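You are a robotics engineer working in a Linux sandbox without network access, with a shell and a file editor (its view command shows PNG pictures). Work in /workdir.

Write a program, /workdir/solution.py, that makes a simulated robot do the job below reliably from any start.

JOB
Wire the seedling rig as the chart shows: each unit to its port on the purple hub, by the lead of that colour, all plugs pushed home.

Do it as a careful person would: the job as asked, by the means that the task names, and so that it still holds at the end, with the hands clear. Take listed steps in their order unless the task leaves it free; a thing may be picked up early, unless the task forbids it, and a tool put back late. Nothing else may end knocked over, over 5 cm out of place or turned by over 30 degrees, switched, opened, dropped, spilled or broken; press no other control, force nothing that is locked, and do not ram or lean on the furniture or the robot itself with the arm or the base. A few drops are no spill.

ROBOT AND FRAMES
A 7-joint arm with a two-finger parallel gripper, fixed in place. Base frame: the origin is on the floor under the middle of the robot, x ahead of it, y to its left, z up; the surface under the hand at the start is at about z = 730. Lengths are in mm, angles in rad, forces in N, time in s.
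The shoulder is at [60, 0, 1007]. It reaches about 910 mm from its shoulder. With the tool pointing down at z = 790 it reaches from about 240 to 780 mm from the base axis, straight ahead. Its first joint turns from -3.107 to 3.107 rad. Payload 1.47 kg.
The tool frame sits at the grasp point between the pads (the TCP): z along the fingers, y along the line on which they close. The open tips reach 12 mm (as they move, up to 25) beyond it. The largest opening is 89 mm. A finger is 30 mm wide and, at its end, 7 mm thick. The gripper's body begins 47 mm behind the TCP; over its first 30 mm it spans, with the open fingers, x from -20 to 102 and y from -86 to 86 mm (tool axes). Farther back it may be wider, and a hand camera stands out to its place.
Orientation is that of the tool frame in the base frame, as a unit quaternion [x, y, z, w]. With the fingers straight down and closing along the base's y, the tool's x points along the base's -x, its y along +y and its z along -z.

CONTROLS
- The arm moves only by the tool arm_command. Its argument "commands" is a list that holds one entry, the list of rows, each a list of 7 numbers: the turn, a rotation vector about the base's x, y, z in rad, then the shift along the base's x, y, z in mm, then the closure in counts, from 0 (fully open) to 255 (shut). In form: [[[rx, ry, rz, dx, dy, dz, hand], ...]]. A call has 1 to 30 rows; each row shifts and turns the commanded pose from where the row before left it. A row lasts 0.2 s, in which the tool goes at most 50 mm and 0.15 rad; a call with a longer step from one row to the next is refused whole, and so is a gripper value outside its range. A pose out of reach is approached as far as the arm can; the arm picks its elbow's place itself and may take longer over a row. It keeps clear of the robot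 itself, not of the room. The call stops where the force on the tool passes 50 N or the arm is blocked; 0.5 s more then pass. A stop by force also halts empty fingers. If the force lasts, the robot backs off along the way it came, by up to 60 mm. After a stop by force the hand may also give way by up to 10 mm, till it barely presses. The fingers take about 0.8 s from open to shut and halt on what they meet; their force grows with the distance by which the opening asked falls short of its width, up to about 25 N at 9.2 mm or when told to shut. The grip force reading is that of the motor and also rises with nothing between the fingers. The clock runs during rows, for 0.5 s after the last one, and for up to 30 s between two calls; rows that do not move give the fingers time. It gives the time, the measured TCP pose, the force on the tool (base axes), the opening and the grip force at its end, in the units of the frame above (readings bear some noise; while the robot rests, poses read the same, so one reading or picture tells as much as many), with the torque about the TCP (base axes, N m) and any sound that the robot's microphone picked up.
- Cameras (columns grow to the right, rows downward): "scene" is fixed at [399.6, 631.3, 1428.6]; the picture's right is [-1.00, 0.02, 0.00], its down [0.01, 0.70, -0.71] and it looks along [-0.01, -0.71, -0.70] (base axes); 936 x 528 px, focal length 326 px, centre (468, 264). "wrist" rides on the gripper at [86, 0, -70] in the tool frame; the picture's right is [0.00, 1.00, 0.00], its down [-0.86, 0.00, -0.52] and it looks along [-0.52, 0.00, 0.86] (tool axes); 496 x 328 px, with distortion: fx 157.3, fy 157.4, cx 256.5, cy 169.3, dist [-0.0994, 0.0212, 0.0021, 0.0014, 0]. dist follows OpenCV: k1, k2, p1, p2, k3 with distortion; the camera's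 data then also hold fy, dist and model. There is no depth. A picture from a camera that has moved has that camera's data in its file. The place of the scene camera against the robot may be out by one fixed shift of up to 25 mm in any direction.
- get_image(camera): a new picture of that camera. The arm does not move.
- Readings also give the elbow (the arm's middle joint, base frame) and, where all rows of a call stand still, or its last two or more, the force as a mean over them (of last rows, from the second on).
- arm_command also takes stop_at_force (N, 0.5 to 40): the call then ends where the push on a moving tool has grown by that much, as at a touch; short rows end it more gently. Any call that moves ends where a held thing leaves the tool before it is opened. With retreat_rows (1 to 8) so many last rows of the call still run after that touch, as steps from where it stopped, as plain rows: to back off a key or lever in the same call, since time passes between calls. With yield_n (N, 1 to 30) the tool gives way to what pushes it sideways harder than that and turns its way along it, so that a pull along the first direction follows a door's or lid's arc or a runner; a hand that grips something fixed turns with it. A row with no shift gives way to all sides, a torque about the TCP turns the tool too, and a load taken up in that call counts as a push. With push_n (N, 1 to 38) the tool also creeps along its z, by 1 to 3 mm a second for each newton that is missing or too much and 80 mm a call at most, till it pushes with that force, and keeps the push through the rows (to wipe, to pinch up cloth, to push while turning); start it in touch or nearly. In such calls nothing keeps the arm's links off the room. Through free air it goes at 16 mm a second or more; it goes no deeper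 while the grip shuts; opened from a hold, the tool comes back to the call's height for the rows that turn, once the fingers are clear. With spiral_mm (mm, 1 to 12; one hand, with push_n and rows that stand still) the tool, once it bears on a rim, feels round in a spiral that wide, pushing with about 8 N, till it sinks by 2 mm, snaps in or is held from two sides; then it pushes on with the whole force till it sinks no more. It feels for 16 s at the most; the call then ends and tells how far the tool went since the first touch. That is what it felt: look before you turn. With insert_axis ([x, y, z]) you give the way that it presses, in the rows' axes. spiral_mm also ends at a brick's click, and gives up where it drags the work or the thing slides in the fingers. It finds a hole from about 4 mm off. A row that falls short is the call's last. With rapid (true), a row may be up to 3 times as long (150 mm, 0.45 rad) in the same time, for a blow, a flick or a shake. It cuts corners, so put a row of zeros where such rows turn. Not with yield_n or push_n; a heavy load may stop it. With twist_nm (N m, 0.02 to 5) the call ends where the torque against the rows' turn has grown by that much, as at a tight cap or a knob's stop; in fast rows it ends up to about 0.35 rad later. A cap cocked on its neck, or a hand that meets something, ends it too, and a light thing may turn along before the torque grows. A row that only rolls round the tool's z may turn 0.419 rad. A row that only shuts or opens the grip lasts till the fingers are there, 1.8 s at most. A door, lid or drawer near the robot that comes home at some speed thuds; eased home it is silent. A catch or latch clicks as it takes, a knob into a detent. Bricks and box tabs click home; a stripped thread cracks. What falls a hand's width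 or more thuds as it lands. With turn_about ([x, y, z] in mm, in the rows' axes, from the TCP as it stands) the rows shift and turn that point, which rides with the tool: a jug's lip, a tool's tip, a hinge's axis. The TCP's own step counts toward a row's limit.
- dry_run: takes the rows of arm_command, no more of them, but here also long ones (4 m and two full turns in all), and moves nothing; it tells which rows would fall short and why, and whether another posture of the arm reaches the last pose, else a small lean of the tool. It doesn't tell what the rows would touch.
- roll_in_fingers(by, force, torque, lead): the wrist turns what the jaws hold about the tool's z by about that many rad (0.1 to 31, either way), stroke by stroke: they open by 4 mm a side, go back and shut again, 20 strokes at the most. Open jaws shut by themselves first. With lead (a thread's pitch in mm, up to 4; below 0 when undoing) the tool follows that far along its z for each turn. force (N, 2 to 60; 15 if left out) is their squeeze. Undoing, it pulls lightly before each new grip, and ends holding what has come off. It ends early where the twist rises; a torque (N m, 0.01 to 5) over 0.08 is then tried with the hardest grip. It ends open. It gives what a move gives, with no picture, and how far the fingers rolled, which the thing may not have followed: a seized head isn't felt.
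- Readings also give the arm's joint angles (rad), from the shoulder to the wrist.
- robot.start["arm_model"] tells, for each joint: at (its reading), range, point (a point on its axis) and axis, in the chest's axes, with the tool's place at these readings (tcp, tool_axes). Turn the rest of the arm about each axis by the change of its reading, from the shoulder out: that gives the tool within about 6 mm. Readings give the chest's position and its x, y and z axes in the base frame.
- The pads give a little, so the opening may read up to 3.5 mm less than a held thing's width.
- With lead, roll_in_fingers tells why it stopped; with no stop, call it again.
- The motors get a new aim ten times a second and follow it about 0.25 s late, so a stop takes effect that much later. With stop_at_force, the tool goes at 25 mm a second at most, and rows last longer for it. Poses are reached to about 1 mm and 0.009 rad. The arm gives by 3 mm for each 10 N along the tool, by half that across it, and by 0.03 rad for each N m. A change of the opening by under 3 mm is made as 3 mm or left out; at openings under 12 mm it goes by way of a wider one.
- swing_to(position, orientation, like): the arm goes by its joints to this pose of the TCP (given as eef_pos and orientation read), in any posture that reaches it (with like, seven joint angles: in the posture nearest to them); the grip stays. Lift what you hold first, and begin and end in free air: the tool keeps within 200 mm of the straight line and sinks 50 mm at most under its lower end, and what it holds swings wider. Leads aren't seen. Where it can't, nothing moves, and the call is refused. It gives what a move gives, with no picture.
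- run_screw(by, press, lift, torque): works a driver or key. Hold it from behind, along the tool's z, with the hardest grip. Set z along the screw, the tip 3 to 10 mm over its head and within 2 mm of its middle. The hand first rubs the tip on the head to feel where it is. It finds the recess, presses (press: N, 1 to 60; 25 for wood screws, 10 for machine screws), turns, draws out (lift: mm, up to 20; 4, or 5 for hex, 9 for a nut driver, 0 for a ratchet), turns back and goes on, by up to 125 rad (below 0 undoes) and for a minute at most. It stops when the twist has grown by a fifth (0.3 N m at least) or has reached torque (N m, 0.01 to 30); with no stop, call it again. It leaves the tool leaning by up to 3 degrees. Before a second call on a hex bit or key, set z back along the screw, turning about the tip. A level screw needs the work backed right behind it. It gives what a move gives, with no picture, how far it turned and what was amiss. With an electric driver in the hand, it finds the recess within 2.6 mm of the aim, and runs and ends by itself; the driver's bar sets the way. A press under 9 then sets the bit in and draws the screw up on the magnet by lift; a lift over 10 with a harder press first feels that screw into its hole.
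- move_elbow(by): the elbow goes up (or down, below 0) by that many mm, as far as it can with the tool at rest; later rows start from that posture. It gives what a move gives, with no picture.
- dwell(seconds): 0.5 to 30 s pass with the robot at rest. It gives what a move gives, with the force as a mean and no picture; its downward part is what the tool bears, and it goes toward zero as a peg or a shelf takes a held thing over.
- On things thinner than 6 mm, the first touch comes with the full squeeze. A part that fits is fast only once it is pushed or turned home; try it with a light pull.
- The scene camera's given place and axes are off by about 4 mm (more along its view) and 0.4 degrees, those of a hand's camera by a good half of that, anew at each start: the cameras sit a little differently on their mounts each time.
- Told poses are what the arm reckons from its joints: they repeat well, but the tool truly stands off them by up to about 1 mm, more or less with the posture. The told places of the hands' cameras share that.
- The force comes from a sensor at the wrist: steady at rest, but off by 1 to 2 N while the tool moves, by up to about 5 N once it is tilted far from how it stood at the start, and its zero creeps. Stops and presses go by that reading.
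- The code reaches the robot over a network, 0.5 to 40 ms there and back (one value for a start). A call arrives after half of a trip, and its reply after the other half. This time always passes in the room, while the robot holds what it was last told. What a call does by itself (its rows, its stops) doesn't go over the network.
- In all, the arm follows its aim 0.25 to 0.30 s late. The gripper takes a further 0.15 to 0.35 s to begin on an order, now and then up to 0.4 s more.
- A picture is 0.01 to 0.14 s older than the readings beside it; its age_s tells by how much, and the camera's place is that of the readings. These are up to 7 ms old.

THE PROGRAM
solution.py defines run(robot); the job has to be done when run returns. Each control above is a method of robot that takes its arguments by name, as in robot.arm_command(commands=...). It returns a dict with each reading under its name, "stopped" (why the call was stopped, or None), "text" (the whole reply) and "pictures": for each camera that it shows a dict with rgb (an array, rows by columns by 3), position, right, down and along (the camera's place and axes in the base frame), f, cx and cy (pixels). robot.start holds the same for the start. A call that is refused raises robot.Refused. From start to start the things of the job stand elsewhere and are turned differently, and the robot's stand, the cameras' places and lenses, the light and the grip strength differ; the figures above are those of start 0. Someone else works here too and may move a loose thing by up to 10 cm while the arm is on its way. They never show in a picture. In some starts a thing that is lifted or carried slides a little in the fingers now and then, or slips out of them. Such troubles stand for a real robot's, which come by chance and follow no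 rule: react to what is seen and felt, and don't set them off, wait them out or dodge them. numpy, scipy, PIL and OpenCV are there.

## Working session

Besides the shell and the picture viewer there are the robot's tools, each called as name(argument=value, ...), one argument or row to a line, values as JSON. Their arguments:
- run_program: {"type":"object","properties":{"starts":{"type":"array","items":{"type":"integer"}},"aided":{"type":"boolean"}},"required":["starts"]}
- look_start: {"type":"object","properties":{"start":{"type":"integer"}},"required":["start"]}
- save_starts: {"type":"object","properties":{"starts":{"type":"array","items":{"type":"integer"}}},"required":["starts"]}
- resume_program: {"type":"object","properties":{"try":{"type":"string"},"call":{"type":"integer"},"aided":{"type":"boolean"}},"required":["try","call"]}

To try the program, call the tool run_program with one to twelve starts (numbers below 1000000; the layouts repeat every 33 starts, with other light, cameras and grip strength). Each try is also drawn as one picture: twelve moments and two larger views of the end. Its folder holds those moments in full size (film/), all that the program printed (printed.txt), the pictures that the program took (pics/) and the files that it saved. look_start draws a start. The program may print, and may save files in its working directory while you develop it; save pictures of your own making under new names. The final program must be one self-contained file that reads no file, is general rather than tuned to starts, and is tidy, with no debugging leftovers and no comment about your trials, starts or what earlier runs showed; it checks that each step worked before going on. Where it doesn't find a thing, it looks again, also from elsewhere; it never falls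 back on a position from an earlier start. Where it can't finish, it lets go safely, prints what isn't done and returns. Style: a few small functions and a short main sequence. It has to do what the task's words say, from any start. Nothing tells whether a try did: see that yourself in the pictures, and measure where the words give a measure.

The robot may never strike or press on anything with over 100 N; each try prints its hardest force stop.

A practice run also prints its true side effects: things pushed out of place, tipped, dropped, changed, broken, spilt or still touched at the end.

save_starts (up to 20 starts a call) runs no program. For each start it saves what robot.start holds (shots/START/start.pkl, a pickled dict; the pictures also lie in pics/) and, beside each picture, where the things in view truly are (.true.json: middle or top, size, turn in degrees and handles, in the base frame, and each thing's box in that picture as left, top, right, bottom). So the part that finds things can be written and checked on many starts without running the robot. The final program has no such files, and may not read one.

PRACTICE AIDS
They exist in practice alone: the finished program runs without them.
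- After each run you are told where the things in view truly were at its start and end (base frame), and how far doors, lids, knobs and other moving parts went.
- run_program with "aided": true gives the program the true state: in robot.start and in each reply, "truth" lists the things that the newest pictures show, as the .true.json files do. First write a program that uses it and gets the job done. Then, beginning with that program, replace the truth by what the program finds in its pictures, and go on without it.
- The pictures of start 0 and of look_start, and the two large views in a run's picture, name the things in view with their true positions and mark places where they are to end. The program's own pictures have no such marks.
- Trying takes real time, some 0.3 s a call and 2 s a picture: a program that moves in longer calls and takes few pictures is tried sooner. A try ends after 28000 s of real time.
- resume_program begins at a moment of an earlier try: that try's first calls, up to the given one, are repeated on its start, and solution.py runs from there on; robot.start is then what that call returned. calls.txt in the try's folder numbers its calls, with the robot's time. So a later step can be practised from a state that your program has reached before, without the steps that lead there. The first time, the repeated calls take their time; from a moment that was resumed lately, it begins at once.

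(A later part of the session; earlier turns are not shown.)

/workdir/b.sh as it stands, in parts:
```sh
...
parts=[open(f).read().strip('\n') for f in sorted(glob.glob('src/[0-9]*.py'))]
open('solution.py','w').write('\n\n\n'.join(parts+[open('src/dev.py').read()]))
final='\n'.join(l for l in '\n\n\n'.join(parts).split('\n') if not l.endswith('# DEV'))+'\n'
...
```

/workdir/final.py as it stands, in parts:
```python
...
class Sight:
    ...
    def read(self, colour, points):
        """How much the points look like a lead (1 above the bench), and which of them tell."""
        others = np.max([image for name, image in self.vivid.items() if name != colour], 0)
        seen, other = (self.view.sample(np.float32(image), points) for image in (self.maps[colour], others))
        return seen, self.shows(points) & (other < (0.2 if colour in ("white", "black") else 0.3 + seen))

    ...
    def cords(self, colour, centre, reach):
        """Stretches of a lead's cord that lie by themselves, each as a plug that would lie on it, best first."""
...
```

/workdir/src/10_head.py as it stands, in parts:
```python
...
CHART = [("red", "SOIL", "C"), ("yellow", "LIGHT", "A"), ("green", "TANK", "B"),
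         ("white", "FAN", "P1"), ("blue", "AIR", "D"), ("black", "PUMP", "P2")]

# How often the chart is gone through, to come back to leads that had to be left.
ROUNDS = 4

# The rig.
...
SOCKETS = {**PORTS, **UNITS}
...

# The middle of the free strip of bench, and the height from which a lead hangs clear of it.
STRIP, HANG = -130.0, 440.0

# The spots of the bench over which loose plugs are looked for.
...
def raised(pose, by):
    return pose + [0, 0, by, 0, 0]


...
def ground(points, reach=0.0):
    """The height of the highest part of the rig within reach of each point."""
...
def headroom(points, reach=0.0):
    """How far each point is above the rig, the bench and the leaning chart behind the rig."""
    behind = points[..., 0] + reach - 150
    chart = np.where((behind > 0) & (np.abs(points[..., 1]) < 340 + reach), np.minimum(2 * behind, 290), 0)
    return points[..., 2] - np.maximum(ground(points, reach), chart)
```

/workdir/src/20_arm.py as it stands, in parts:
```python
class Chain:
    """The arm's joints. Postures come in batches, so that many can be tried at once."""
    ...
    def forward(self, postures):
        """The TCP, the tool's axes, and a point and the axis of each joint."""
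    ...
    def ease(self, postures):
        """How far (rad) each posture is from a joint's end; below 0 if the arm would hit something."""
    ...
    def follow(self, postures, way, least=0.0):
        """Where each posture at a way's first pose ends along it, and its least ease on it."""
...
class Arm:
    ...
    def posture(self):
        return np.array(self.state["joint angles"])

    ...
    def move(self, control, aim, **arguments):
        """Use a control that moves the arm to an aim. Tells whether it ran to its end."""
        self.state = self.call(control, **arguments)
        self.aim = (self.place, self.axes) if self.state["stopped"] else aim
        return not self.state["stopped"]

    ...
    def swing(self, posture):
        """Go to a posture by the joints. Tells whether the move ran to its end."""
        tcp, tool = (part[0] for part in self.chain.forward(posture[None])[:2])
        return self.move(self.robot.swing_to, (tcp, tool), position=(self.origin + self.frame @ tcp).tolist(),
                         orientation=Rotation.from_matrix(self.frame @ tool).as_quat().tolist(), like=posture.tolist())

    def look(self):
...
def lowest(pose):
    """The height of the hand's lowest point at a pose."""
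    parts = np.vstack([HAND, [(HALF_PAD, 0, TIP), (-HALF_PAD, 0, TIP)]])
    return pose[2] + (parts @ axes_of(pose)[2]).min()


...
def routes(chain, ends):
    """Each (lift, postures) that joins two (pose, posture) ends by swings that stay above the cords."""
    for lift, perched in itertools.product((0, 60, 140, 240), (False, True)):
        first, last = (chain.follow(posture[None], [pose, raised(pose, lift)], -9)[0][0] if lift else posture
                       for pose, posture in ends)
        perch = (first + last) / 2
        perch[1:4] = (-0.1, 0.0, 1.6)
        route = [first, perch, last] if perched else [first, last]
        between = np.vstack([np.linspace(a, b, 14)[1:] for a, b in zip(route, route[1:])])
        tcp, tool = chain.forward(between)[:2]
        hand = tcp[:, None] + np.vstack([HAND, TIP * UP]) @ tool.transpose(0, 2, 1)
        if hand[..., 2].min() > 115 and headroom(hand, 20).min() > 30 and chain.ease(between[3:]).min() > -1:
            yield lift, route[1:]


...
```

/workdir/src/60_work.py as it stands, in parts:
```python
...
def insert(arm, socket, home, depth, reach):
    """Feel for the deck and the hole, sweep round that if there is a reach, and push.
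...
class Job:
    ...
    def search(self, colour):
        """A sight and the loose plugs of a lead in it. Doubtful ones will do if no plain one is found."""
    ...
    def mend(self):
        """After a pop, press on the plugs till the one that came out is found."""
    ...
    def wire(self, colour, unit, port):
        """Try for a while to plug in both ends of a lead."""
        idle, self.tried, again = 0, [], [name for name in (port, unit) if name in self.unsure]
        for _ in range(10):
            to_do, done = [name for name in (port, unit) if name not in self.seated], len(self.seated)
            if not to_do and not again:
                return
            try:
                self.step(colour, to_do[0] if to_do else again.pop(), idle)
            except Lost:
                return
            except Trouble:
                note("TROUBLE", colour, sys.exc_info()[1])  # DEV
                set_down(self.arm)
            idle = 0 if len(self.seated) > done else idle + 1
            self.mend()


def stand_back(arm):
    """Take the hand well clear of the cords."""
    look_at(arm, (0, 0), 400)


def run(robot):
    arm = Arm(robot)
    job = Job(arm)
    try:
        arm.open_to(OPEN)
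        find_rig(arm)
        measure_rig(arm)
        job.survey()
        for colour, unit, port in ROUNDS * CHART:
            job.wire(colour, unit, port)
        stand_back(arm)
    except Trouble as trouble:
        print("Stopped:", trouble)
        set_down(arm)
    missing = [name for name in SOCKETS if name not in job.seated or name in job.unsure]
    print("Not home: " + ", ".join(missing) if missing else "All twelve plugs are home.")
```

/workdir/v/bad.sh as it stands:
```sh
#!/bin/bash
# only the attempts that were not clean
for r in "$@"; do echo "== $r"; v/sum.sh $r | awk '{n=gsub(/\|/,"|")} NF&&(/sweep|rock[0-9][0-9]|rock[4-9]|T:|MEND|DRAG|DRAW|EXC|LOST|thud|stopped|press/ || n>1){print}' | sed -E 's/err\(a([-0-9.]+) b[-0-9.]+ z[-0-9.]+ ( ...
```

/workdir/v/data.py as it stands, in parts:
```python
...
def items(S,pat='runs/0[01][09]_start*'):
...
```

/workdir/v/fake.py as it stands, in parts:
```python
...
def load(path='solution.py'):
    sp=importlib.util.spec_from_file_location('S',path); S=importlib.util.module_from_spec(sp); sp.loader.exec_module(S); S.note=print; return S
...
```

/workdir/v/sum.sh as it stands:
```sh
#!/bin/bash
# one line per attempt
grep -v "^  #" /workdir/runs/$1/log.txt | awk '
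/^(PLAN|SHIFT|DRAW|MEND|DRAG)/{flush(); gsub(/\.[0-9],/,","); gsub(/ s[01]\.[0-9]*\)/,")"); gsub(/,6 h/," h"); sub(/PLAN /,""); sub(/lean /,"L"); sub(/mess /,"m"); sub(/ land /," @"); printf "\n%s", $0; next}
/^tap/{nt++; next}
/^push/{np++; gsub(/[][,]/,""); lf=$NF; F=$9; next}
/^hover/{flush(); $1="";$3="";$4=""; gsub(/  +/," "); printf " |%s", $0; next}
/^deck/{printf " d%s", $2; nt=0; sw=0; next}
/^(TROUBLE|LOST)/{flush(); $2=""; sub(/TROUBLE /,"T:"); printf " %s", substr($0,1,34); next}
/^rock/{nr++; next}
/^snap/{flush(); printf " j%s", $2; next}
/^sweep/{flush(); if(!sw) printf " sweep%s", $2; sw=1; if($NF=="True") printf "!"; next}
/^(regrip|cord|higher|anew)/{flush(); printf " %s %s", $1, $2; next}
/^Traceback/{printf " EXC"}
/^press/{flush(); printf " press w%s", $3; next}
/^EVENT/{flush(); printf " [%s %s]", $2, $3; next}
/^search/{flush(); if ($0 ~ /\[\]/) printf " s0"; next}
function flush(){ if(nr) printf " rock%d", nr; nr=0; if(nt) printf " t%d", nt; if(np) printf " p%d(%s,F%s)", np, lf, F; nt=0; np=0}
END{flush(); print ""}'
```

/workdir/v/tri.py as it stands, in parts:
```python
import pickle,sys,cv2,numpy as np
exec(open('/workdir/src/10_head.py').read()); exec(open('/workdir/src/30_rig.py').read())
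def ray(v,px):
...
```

```bash
cd /workdir && grep -v "^push\|^tap" runs/028_start113/log.txt | awk '/#19[89] |#20[0-9] |#21[0-9] /||(f&&!/^  #/){print; f=1} /#219 /{exit}' | cut -c1-190; echo; grep -v "^push\|^tap" runs/028_start116/log.txt | awk '/#31[2-9] |#32[0-2] /||(f&&!/^  #/){print; f=1} /#322 /{exit}' | cut -c1-190; python - <<'P'
import pickle,numpy as np
for r in ('113','116'):
    D=pickle.load(open(f'/workdir/runs/028_start{r}/data.pkl','rb')); print(r,D['origin'].round(1),np.arctan2(D['frame'][1,0],D['frame'][0,0]).round(2),[(i,e['n']) for i,e in enumerate(D['log']) if 150<e['n']<480])
P
ls runs/028_start113/film runs/028_start116/film
```

```text
  #198 arm_c 10  t 253.2 real 351 [527.7, 9.0, 822.0] F [0.0, 0.1, 0.2] w 12.0 q [0.22, 0.42, -0.64, 2.4, -1.44, -0.74, -2.42]  
  #199 arm_c 1  t 253.9 real 352 [529.9, 3.0, 819.8] F [-0.1, 0.2, 0.1] w 12.0 q [0.21, 0.44, -0.64, 2.38, -1.45, -0.76, -2.42]  
  #200 arm_c 1  t 254.6 real 354 [531.7, 4.0, 820.2] F [-0.1, 0.3, 0.0] w 12.0 q [0.2, 0.45, -0.64, 2.38, -1.42, -0.77, -2.44]  
  #201 arm_c 1  t 255.3 real 355 [531.3, 3.6, 820.4] F [-0.1, 0.2, 0.3] w 12.0 q [0.21, 0.43, -0.64, 2.38, -1.44, -0.75, -2.41]  
  #202 arm_c 1  t 256.0 real 357 [530.7, 3.0, 820.5] F [0.2, 0.1, 0.1] w 12.0 q [0.21, 0.44, -0.64, 2.38, -1.45, -0.76, -2.41]  
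  #203 arm_c 3  t 257.2 real 359 [530.8, 3.0, 820.4] F [0.03, 0.21, 0.0] w 12.0 q [0.21, 0.44, -0.64, 2.38, -1.45, -0.76, -2.41]  
hover 15 [-2.6, -0.67]
  #204 arm_c 2  t 258.1 real 361 [530.8, 4.0, 820.2] F [-0.5, 0.2, -0.1] w 12.0 q [0.21, 0.44, -0.64, 2.38, -1.45, -0.75, -2.41]  
  #205 arm_c 12 {'stop_at_force': 3} t 261.0 real 365 [531.2, 4.0, 807.1] F [0.0, 0.2, 0.3] w 12.0 q [0.2, 0.48, -0.63, 2.38, -1.38, -0.77, -2.47]  
  #206 arm_c 2  t 261.9 real 366 [524.6, 14.6, 815.2] F [0.2, 0.2, 0.0] w 12.0 q [0.23, 0.42, -0.63, 2.43, -1.39, -0.74, -2.47]  
  #207 arm_c 7 {'stop_at_force': 3} t 263.9 real 369 [524.8, 14.4, 807.4] F [-0.1, 0.3, 0.3] w 12.0 q [0.22, 0.45, -0.62, 2.43, -1.35, -0.75, -2.5]  
deck 6.2
  #208 arm_c 11  t 266.8 real 374 [341.6, 12.9, 893.2] F [0.0, -0.2, -0.1] w 12.0 q [-0.05, -0.4, -0.59, 2.84, -2.29, -0.53, -1.91]  
TROUBLE red the plug sits wrong in the fingers, or something lies on the socket
  #209 arm_c 25 {'stop_at_force': 3} t 272.3 real 385 [339.2, 12.8, 770.2] F [0.0, 0.3, 0.2] w 12.0 q [0.54, 0.78, -1.01, 3.04, -1.03, -1.39, -3.06]  
  #210 arm_c 1  t 273.4 real 387 [339.2, 12.8, 770.2] F [0.02, 0.42, 0.19] w 23.5 q [0.54, 0.78, -1.01, 3.04, -1.03, -1.39, -3.06]  
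  #211 arm_c 7  t 275.3 real 391 [331.2, 10.2, 894.0] F [0.0, 0.0, 0.1] w 23.5 q [1.27, 0.77, -2.12, 2.98, -1.72, -1.35, -2.48]  
  #212 swing_to REFUSED it found no way there; nothing moved
  #213 swing   t 277.2 real 395 [408.2, 198.5, 1102.2] F [-1.1, 2.8, -0.4] w 23.5 q [1.24, 0.15, -1.45, 2.45, -1.52, -1.54, -2.56] pop, thud the force on the tool passed its limit at 70 N (t
EVENT #213 pop, thud the force on the tool passed its limit at 70 N (the readings are from after the stop); the commanded pose is now the measured one
  #214 arm_c 2  t 278.2 real 397 [410.0, 193.7, 1162.3] F [0.4, 0.3, -0.6] w 23.5 q [1.15, -0.25, -1.24, 2.3, -1.77, -1.2, -2.19]  
  #215 swing   t 283.8 real 406 [261.3, 111.1, 954.1] F [0.3, 0.7, 0.3] w 23.5 q [1.65, -0.5, -0.64, 2.48, 2.59, -1.14, -1.32] thud 
EVENT #215 thud 
  #216 arm_c 2  t 284.7 real 406 [261.2, 110.0, 893.8] F [0.0, 0.1, 0.2] w 23.5 q [1.65, -0.39, -0.7, 2.6, 2.57, -0.93, -1.29]  
  #217 pic wrist 16 
search red 16 [-130.0, 242.0] ['(-18.2,246.3,6 h2.00 s0.97)'] 
LOST red
DRAW OUT red C 282.0 True
  #218 swing   t 289.2 real 410 [452.9, -142.7, 889.5] F [0.2, 0.5, 0.3] w 23.5 q [-0.3, -0.07, -0.05, 2.35, 0.0, 0.85, -0.35]  
  #219 arm_c 2  t 290.2 real 410 [453.6, -142.7, 847.6] F [0.1, 0.1, 0.6] w 23.5 q [-0.3, 0.02, -0.05, 2.4, 0.01, 0.73, -0.36]  

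  #312 arm_c 1  t 404.3 real 499 [534.7, 137.6, 802.9] F [-0.03, 0.7, 1.68] w 23.6 q [-0.32, 0.41, 0.67, 2.13, 2.54, -0.15, 0.27]  
  #313 arm_c 6  t 406.2 real 501 [520.7, 128.1, 893.9] F [-0.3, 1.1, 1.0] w 23.6 q [-0.87, 0.35, 1.25, 2.09, 2.66, -0.41, 0.12]  
  #314 swing   t 409.0 real 506 [527.7, 303.2, 870.1] F [6.4, -12.8, -6.4] w 25.8 q [0.18, 0.23, 0.39, 2.24, 0.78, 0.27, 0.28]  the force on the tool passed its limit at 57 N (the readings a
EVENT #314  the force on the tool passed its limit at 57 N (the readings are from after the stop); the commanded pose is now the measured one
  #315 arm_c 5  t 410.6 real 509 [527.4, 300.6, 882.5] F [10.6, -17.5, -17.8] w 25.8 q [0.48, 0.36, 0.11, 1.82, -0.07, 0.95, 1.07]  
  #316 swing   t 411.6 real 511 [535.3, 289.8, 909.1] F [0.9, 0.8, -7.0] w 24.3 q [0.46, 0.27, 0.11, 1.89, -0.1, 0.89, 0.98] pop the force on the tool passed its limit at 54 N (the readings 
EVENT #316 pop the force on the tool passed its limit at 54 N (the readings are from after the stop); the commanded pose is now the measured one
  #317 arm_c 2  t 413.0 real 513 [536.1, 292.1, 976.8] F [0.0, 0.1, 0.0] w 24.3 q [0.47, 0.24, 0.12, 1.73, -0.11, 1.11, 0.99]  
  #318 swing   t 414.5 real 514 [430.0, 374.6, 953.6] F [-0.2, 0.2, 0.4] w 24.3 q [0.67, 0.07, 0.15, 2.05, -0.1, 0.83, 0.38]  
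  #319 arm_c 2  t 415.4 real 515 [430.7, 374.1, 894.3] F [-0.2, 0.1, 0.6] w 24.3 q [0.67, 0.15, 0.14, 2.13, -0.14, 0.67, 0.41]  
  #320 pic wrist 18 
search green 18 [37.0, 373.0] ['(36.8,372.6,6 h2.66 s0.97)', '(19.5,339.1,6 h2.66 s0.96)'] 
PLAN green B (36.8,372.6,6 h2.66 s0.97) lean 30 mess 0.0 land -194.0
  #321 swing   t 419.8 real 519 [500.6, 403.2, 893.7] F [-0.9, -0.5, -0.1] w 24.3 q [0.68, 0.72, -0.18, 1.25, 0.55, 1.49, -2.26]  
  #322 arm_c 3  t 421.0 real 519 [501.4, 404.1, 810.6] F [-0.4, 0.2, 0.3] w 24.3 q [0.67, 0.82, -0.14, 1.32, 0.56, 1.34, -2.33]  
113 [ 453.5 -164.3  730. ] 0.0 [(16, 217), (17, 228), (18, 231), (19, 242), (20, 246), (21, 250), (22, 253), (23, 267), (24, 269), (25, 279), (26, 282), (27, 293), (28, 297), (29, 353), (30, 356), (31, 367), (32, 371), (33, 428), (34, 432)]
116 [454.   35.1 730. ] -0.0 [(13, 151), (14, 224), (15, 227), (16, 240), (17, 245), (18, 320), (19, 323)]
runs/028_start113/film:
00_0s.png
01_55s.png
02_101s.png
03_173s.png
04_267s.png
05_420s.png
06_692s.png
07_853s.png
08_1049s.png
09_1293s.png
10_1595s.png
11_1956s.png

runs/028_start116/film:
00_0s.png
01_55s.png
02_101s.png
03_203s.png
04_318s.png
05_491s.png
06_674s.png
07_831s.png
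08_1026s.png
09_1408s.png
10_1732s.png
11_2105s.png
```

```bash
cd /workdir && W=330 v/bad.sh 028_start108 028_start109 028_start110 028_start111 028_start112 028_start114 028_start120 028_start133 028_start150 028_start156 | grep -v "T: something lies under the finger$" | sed -E 's/ p[0-9]+\([-0-9.]+,F[-0-9.]+\)//g'; v/sum.sh 028_start113 | sed -E 's/ p[0-9]+\([-0-9.]+,F[-0-9.]+\)//g' | cut -c1-150 | tail -32
```

```text
== 028_start108
green TANK (-92,-279 h-2.07) L52 m0.16 @0 | 25  d0.7 t28 T: the pin did not find the hole
SHIFT white P1 (-130,-286 h2.61) L17 m0.32 T: something lies under the finger LOST 
DRAG white 35 (-35,-314 h2.62) cord 2.0 T: the arm can't bring the plug th
SHIFT white P1 (-121,-271 h2.66) L17 m0.33 T: something lies under the finger LOST 
DRAG white 39 (30,-351 h-0.52) cord 2.5
SHIFT black P2 (-34,471 h2.75) L-40 T: the arm can't bring the plug th
== 028_start109
red C (-123,242 h2.83) L52 @282.0 | 9  d0.4 t1 [snap] j0.4 rg11.9 [pop] | 9  d-1.3 t1 sweep12! t1 [snap] j3.0 rg11.9
green TANK (-130,-181 h-2.03) L52 @0 | 23  d0.3 t2 [snap] j1.0 rg11.9 [pop] | 23  d0.3 t1 sweep12 t1 [snap] j3.8 rg11.9
black P2 (-136,358 h-3.07) L58 @150.0 T: the arm can't bring the plug th
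black P2 (-148,101 h-1.31) L58 @150.0 T: the plug doesn't lie where it d LOST 
DRAG black 39 (-111,-5 h-1.05) cord 2.3
== 028_start110
== 028_start111
green TANK (-113,-268 h-2.01) L52 @0 | 23  d0.5 t1 [snap] j0.9 rg11.9 [pop] | 23  d-1.6 t1 sweep12 t1 [snap] j4.1 rg11.9
== 028_start112
red SOIL (-116,342 h2.18) L58 m0.04 @0 | 11  d1.2 rock16 t14 rg12.0 | 11  d6.6 T: the plug sits wrong in the fing [thud] s0
green TANK (-113,-263 h-2.07) L52 @0 | 24  d-1.7 t1 [snap] j1.1 rg12.0 [pop] | 24  d-2.0 t1 sweep12 t1 [snap] j4.1 rg12.0
== 028_start114
yellow A (-152,-213 h-2.94) L52 @-150.0 | 13  d0.6 t1 rg12.0 | 13  d-1.9 t1 sweep12 t1 [snap] j3.6 rg12.0
white FAN (-108,274 h2.05) L52 m0.28 @0 T: something lies under the finger s0+ LOST 
DRAW OUT white P1 194.0 True higher 1.0 [pop] | 28  d1.0 t3 [snap] j2.6 rg12.0
blue AIR (-103,286 h2.08) L52 m0.01 @0 | 34  d0.3 t1 rg12.0 [snap] j1.7 s0+ LOST 
DRAG black 44 (17,250 h-3.14) cord 2.5
black P2 (-135,-42 h1.53) L58 @150.0 | 46  d0.3 t1 rg12.0 | 46  d-0.7 t1 sweep12 t1 [snap] j1.9 rg12.0
black PUMP (-118,95 h1.94) L52 @0 | 48  d-0.4 rock1 t4 rg12.0 | 48  d1.8 t2 sweep12!!! rock1 t1 rg12.0 [snap] j3.8
== 028_start120
red C (-103,191 h2.72) L38 @-238.0 | 9  d-0.8 t1 [stopped] rg12.0 [snap] j0.8
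green TANK (-133,-148 h-2.23) L52 @0 | 27  d1.6 rock16 t2 [snap] j3.6 rg12.0
== 028_start133
SHIFT red SOIL (-124,-254 h-1.41) L17 m0.18 T: something lies under the finger LOST 
DRAW OUT red C 282.0 True higher 0.3 [pop] | 14  d0.2 t1 [snap] j3.7 rg12.0
green TANK (-102,389 h2.10) L58 m0.08 @0 | 24  d2.3 rock5 t4 [snap] j4.7 rg12.0
SHIFT white P1 (-98,-238 h2.81) L17 m0.16 T: something lies under the finger LOST 
DRAG white 32 (25,-272 h2.88) cord 2.0
blue AIR (-114,308 h2.12) L52 @0 | 40  d0.4 t3 rg12.0 [snap] j0.8 [pop] | 40  d-1.7 t1 sweep12!! t1 rg12.0 anew  | 40  d-1.6 t1 sweep12 rock1 t1 [snap] j2.9 rg12.0
== 028_start150
== 028_start156
white FAN (-157,151 h2.53) L52 m0.09 @0 | 29  d2.5 rock1 t2 rg11.9 | 29  d1.8 t6 sweep12! rock1 t1 rg11.9 anew  | 29  d1.4 t5 sweep12 t1 rg11.9 [snap] j3.6 s0
blue D (-114,117 h2.10) L38 m0.18 @238.0 | 32  d0.5 rock5 t4 rg11.9 | 32  d-0.1 t1 sweep12! t1 rg11.9 anew  | 32  d1.2 t1 sweep12 t1 rg11.9 | 32  d-0.4 t1 sweep25 t1 [snap] j3.9 rg11.9 LOST 
DRAW OUT blue D 238.0 True higher 0.2 [pop] | 33  d0.1 t1 [snap] j4.1 rg11.9
blue AIR (-155,180 h2.20) L52 @0 | 37  d0.4 t1 [snap] j1.1 rg11.9 [pop] | 37  d-0.4 t1 sweep12 t1 [snap] j3.9 rg11.9
red C (-207,218 h2.20) L58 m0.17 @-238.0 T: the plug doesn't lie where it d
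SHIFT red C (-119,197 h2.61) L17 m0.0 LOST 
DRAG red 24 (-196,367 h-2.62) cord 12.0 T: the fingers did not shut on the
SHIFT red C (-182,375 h0.44) L-17 m0.15
yellow A (-124,-222 h3.09) L52 m0.0 @-150.0 | 28  d0.3 t1 [#330 snap] j3.4 regrip 12.0
SHIFT yellow LIGHT (-114,-139 h-2.35) L17 m0.01
yellow LIGHT (-156,-92 h-2.22) L52 m0.0 @0 | 32  d-0.8 t1 [#405 snap] j4.0 regrip 11.5
green B (-120,328 h-2.75) L58 m0.0 @-194.0 | 34  d0.2 t1 [#464 snap] j4.3 regrip 12.0
green TANK (-112,-245 h-1.98) L52 m0.0 @0 | 36  d-0.7 t1 [#526 snap] j4.0 regrip 12.0
white P1 (-94,-361 h-2.83) L58 m0.0 @-326.0 | 38  d3.4 t1 regrip 12.0 [#594 snap] j1.7 s0 s0 s0 LOST 
DRAW OUT white P1 194.0 True higher -0.1 [#622 stopped] T: the fingers slid off the plug s0 s0 s0 s0 LOST 
DRAW OUT white P1 -326.0 True higher 0.3 [#639 pop] | 45  d-8.6 T: the plug sits wrong in the fing
MEND TANK press w5.7
MEND B press w5.7
MEND LIGHT press w5.7
MEND A press w2.3 s0
white P1 (-178,-351 h-1.98) L58 m0.02 @194.0 | 49  d0.7 t2 [#845 snap] j3.6 regrip 12.0
white FAN (-113,173 h-2.34) L58 m0.05 @0 | 51  d1.8 t2 [#906 snap] j3.8 regrip 12.0
SHIFT blue D (-135,-435 h3.12) L17 m0.0
blue D (-129,-119 h2.14) L52 m0.0 @-282.0 | 55  d-0.3 t1 [#983 snap] j3.3 regrip 11.5
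blue AIR (-108,-252 h-2.01) L52 m0.0 @0 | 57  d-0.9 t1 [#1041 snap] j4.0 regrip 12.0
black P2 (20,455 h-2.86) L45 m0.05 @150.0 | 59  d-0.7 t1 [#1097 snap] j4.1 regrip 12.0
black PUMP (-116,99 h1.96) L52 m0.0 @0 | 61  d-1.8 t1 [#1149 snap] j2.9 regrip 12.0
SHIFT red C (-176,216 h-0.67) L17 m0.1
SHIFT red C (-157,164 h-0.53) L-17 m0.0
SHIFT red C (-162,191 h0.24) L-17 m0.0 LOST 
SHIFT red C (-156,162 h-0.44) L-17 m0.14
SHIFT red C (-162,192 h0.26) L-17 m0.0
SHIFT red C (-153,134 h-0.50) L-17 m0.0 LOST 
DRAG red 84 (-187,94 h-0.26) cord 2.3
red C (-139,141 h2.55) L38 m0.07 @-238.0 | 86  d-0.6 t1 [#1339 snap] j3.2 regrip 12.0
red SOIL (-107,-293 h-0.76) L52 m0.0 @0 | 88  d-0.5 t1 [#1391 snap] j3.5 regrip 12.0
```

```bash
cd /workdir && python - <<'P'
def sub(p, pairs):
    s=open(p).read()
    for a,b in pairs:
        assert s.count(a)==1,(p,a,s.count(a))
        s=s.replace(a,b)
    open(p,'w').write(s)
sub('src/20_arm.py',[
('''    """Each (lift, postures) that joins two (pose, posture) ends by swings that stay above the cords."""
    for lift, perched in itertools.product((0, 60, 140, 240), (False, True)):
''','''    """Each (lift, postures) that joins two (pose, posture) ends by swings. Those that stay above
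    the highest arch that a cord makes over the rig come first."""
    for arch, lift, perched in itertools.product((ARCH, 115), (0, 90, 160, 240), (False, True)):
'''),
('''        if hand[..., 2].min() > 115 and headroom(hand, 20).min() > 30 and chain.ease(between[3:]).min() > -1:
            yield lift, route[1:]
''','''        high = (hand[..., 2] > np.where(ground(hand, 60) > 0, arch, 115)).all()
        if high and headroom(hand, 20).min() > 30 and chain.ease(between[3:]).min() > -1:
            yield lift, route[1:]
'''),
('''        """Go to a posture by the joints. Tells whether the move ran to its end."""
        tcp, tool = (part[0] for part in self.chain.forward(posture[None])[:2])
        return self.move(self.robot.swing_to, (tcp, tool), position=(self.origin + self.frame @ tcp).tolist(),
                         orientation=Rotation.from_matrix(self.frame @ tool).as_quat().tolist(), like=posture.tolist())
''','''        """Go to a posture by the joints, or back again if something stops the arm. Tells whether it got there."""
        for goal in (posture, self.posture):
            tcp, tool = (part[0] for part in self.chain.forward(goal[None])[:2])
            if self.move(self.robot.swing_to, (tcp, tool), position=(self.origin + self.frame @ tcp).tolist(),
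                         orientation=Rotation.from_matrix(self.frame @ tool).as_quat().tolist(), like=goal.tolist()):
                return goal is posture
        return False
'''),
])
sub('src/10_head.py',[
('''# How often the chart is gone through, to come back to leads that had to be left.
ROUNDS = 4
''','''# How many turns the leads get in all, and how many steps a turn has.
TURNS, STEPS = 18, 10
'''),
('''# The middle of the free strip of bench, and the height from which a lead hangs clear of it.
STRIP, HANG = -130.0, 440.0
''','''# The middle of the free strip of bench, the height from which a lead hangs clear of it, and how
# high a cord may arch over the rig.
STRIP, HANG, ARCH = -130.0, 440.0, 205.0
'''),
])
sub('src/60_work.py',[
('''        for _ in range(10):
            to_do,''','''        for _ in range(STEPS):
            to_do,'''),
('''            idle = 0 if len(self.seated) > done else idle + 1
            self.mend()
''','''            idle = 0 if len(self.seated) > done else idle + 1
            self.mend()

    def missing(self, names=SOCKETS):
        """Those of some sockets that have no plug home in them."""
        return [name for name in names if name not in self.seated or name in self.unsure]

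    def wire_all(self):
        """Wire the leads one by one. One that has to be left is taken up again after the others."""
        left = dict.fromkeys(CHART, 0)
        for _ in range(TURNS):
            lead = min((lead for lead in CHART if self.missing(lead[1:])), key=left.get, default=None)
            if lead is None:
                return
            self.wire(*lead)
            left[lead] += bool(self.missing(lead[1:]))
'''),
('''        for colour, unit, port in ROUNDS * CHART:
            job.wire(colour, unit, port)
''','''        job.wire_all()
'''),
('''    missing = [name for name in SOCKETS if name not in job.seated or name in job.unsure]
    print("Not home: " + ", ".join(missing) if missing else "All twelve plugs are home.")''',
'''    print("Not home: " + ", ".join(job.missing()) if job.missing() else "All twelve plugs are home.")'''),
])
sub('src/dev.py',[('> 3600','> 6000')])
P
./b.sh; cat > v/t27.py <<'E'
# routes for the logged travels under the new rule
import sys,re,glob,pickle,ast,collections,time,numpy as np
sys.path.insert(0,'/workdir')
import final as S
C=collections.Counter(); T=[]
for run in sorted(glob.glob('/workdir/runs/028_start*'))[::2]+['/workdir/runs/028_start113','/workdir/runs/028_start116']:
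    D=pickle.load(open(run+'/data.pkl','rb')); st=pickle.load(open(f"/workdir/shots/{int(run.split('start')[1])%33}/start.pkl",'rb'))
    ch=S.Chain(st,D['origin'],D['frame'])
    def pose(q):
        t,a=(p[0] for p in ch.forward(q[None])[:2]); return np.array([*t,np.arctan2(a[0,1],-a[1,1]),np.arctan2(a[2,0],-a[2,2])])
    L=[(l.split()[1],np.array(ast.literal_eval(re.search(r' q (\[.*?\])',l)[1]))) for l in open(run+'/log.txt') if l.startswith('  #') and ' q [' in l]
    i=1
    while i<len(L)-1:
        if L[i][0]=='swing' and L[i-1][0]!='swing':
            j=i
            while j+1<len(L) and L[j+1][0]=='swing': j+=1
            a,b=L[i-1][1],L[j][1]
            if S.lowest(pose(a))>150 and i>2: a=L[i-2][1]
            if S.lowest(pose(b))>150 and j+1<len(L): b=L[j+1][1]
            if min(S.lowest(pose(a)),S.lowest(pose(b)))>125:
                t=time.time(); r=next(S.routes(ch,((pose(a),a),(pose(b),b))),None); T.append(time.time()-t)
                S.ARCH=999; r2=None; S.ARCH=205.0
                if r is None: C['none']+=1
                else:
                    first=ch.follow(a[None],[pose(a),S.raised(pose(a),r[0])],-9)[0][0] if r[0] else a
                    route=[first]+r[1]; btw=np.vstack([np.linspace(x,y,14)[1:] for x,y in zip(route,route[1:])]); tcp,tool=ch.forward(btw)[:2]
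                    hand=tcp[:,None]+np.vstack([S.HAND,S.TIP*S.UP])@tool.transpose(0,2,1)
                    C[(r[0],len(r[1]),bool((hand[...,2]>np.where(S.ground(hand,60)>0,205,115)).all()))]+=1
            i=j
        i+=1
print(sorted(C.items(),key=str),np.percentile(T,[50,99]))
E
python v/t27.py
```

```text
1337 final.py
[((0, 1, False), 1), ((0, 1, True), 4), ((0, 2, False), 4), ((0, 2, True), 2), ((160, 1, True), 1), ((160, 2, True), 1), ((240, 1, False), 2), ((240, 1, True), 4), ((240, 2, False), 2), ((240, 2, True), 1), ((90, 1, True), 119), ((90, 2, True), 35)] [0.00680947 0.09436649]
```

```bash
cd /workdir && ls && cat b.sh && wc -l final.py solution.py && cat v/bad.sh
```

```text
__pycache__
b.sh
final.py
pics
runs
shots
solution.py
src
src_v1
src_v2
src_v3
src_v4
src_v5
src_v6
src_v7
src_v8
start0
v
#!/bin/bash
cd /workdir; python - <<'P'
import glob
parts=[open(f).read().strip('\n') for f in sorted(glob.glob('src/[0-9]*.py'))]
open('solution.py','w').write('\n\n\n'.join(parts+[open('src/dev.py').read()]))
final='\n'.join(l for l in '\n\n\n'.join(parts).split('\n') if not l.endswith('# DEV'))+'\n'
open('final.py','w').write(final)
P
python -m py_compile solution.py final.py; python -m pyflakes final.py 2>/dev/null; wc -l final.py
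  1337 final.py
  1431 solution.py
  2768 total
#!/bin/bash
# only the attempts that were not clean
for r in "$@"; do echo "== $r"; v/sum.sh $r | awk '{n=gsub(/\|/,"|")} NF&&(/sweep|rock[0-9][0-9]|rock[4-9]|T:|MEND|DRAG|DRAW|EXC|LOST|thud|stopped|press/ || n>1){print}' | sed -E 's/err\(a([-0-9.]+) b[-0-9.]+ z[-0-9.]+ (tilt[0-9]+) dir[-0-9.]+\)/\2/g; s/\[#[0-9]+ /[/g; s/ m0\.0 / /; s/regrip /rg/g; s/nudge /n/g; s/( s0){3,}/ s0+/g' | cut -c1-${W:-420}; done
```

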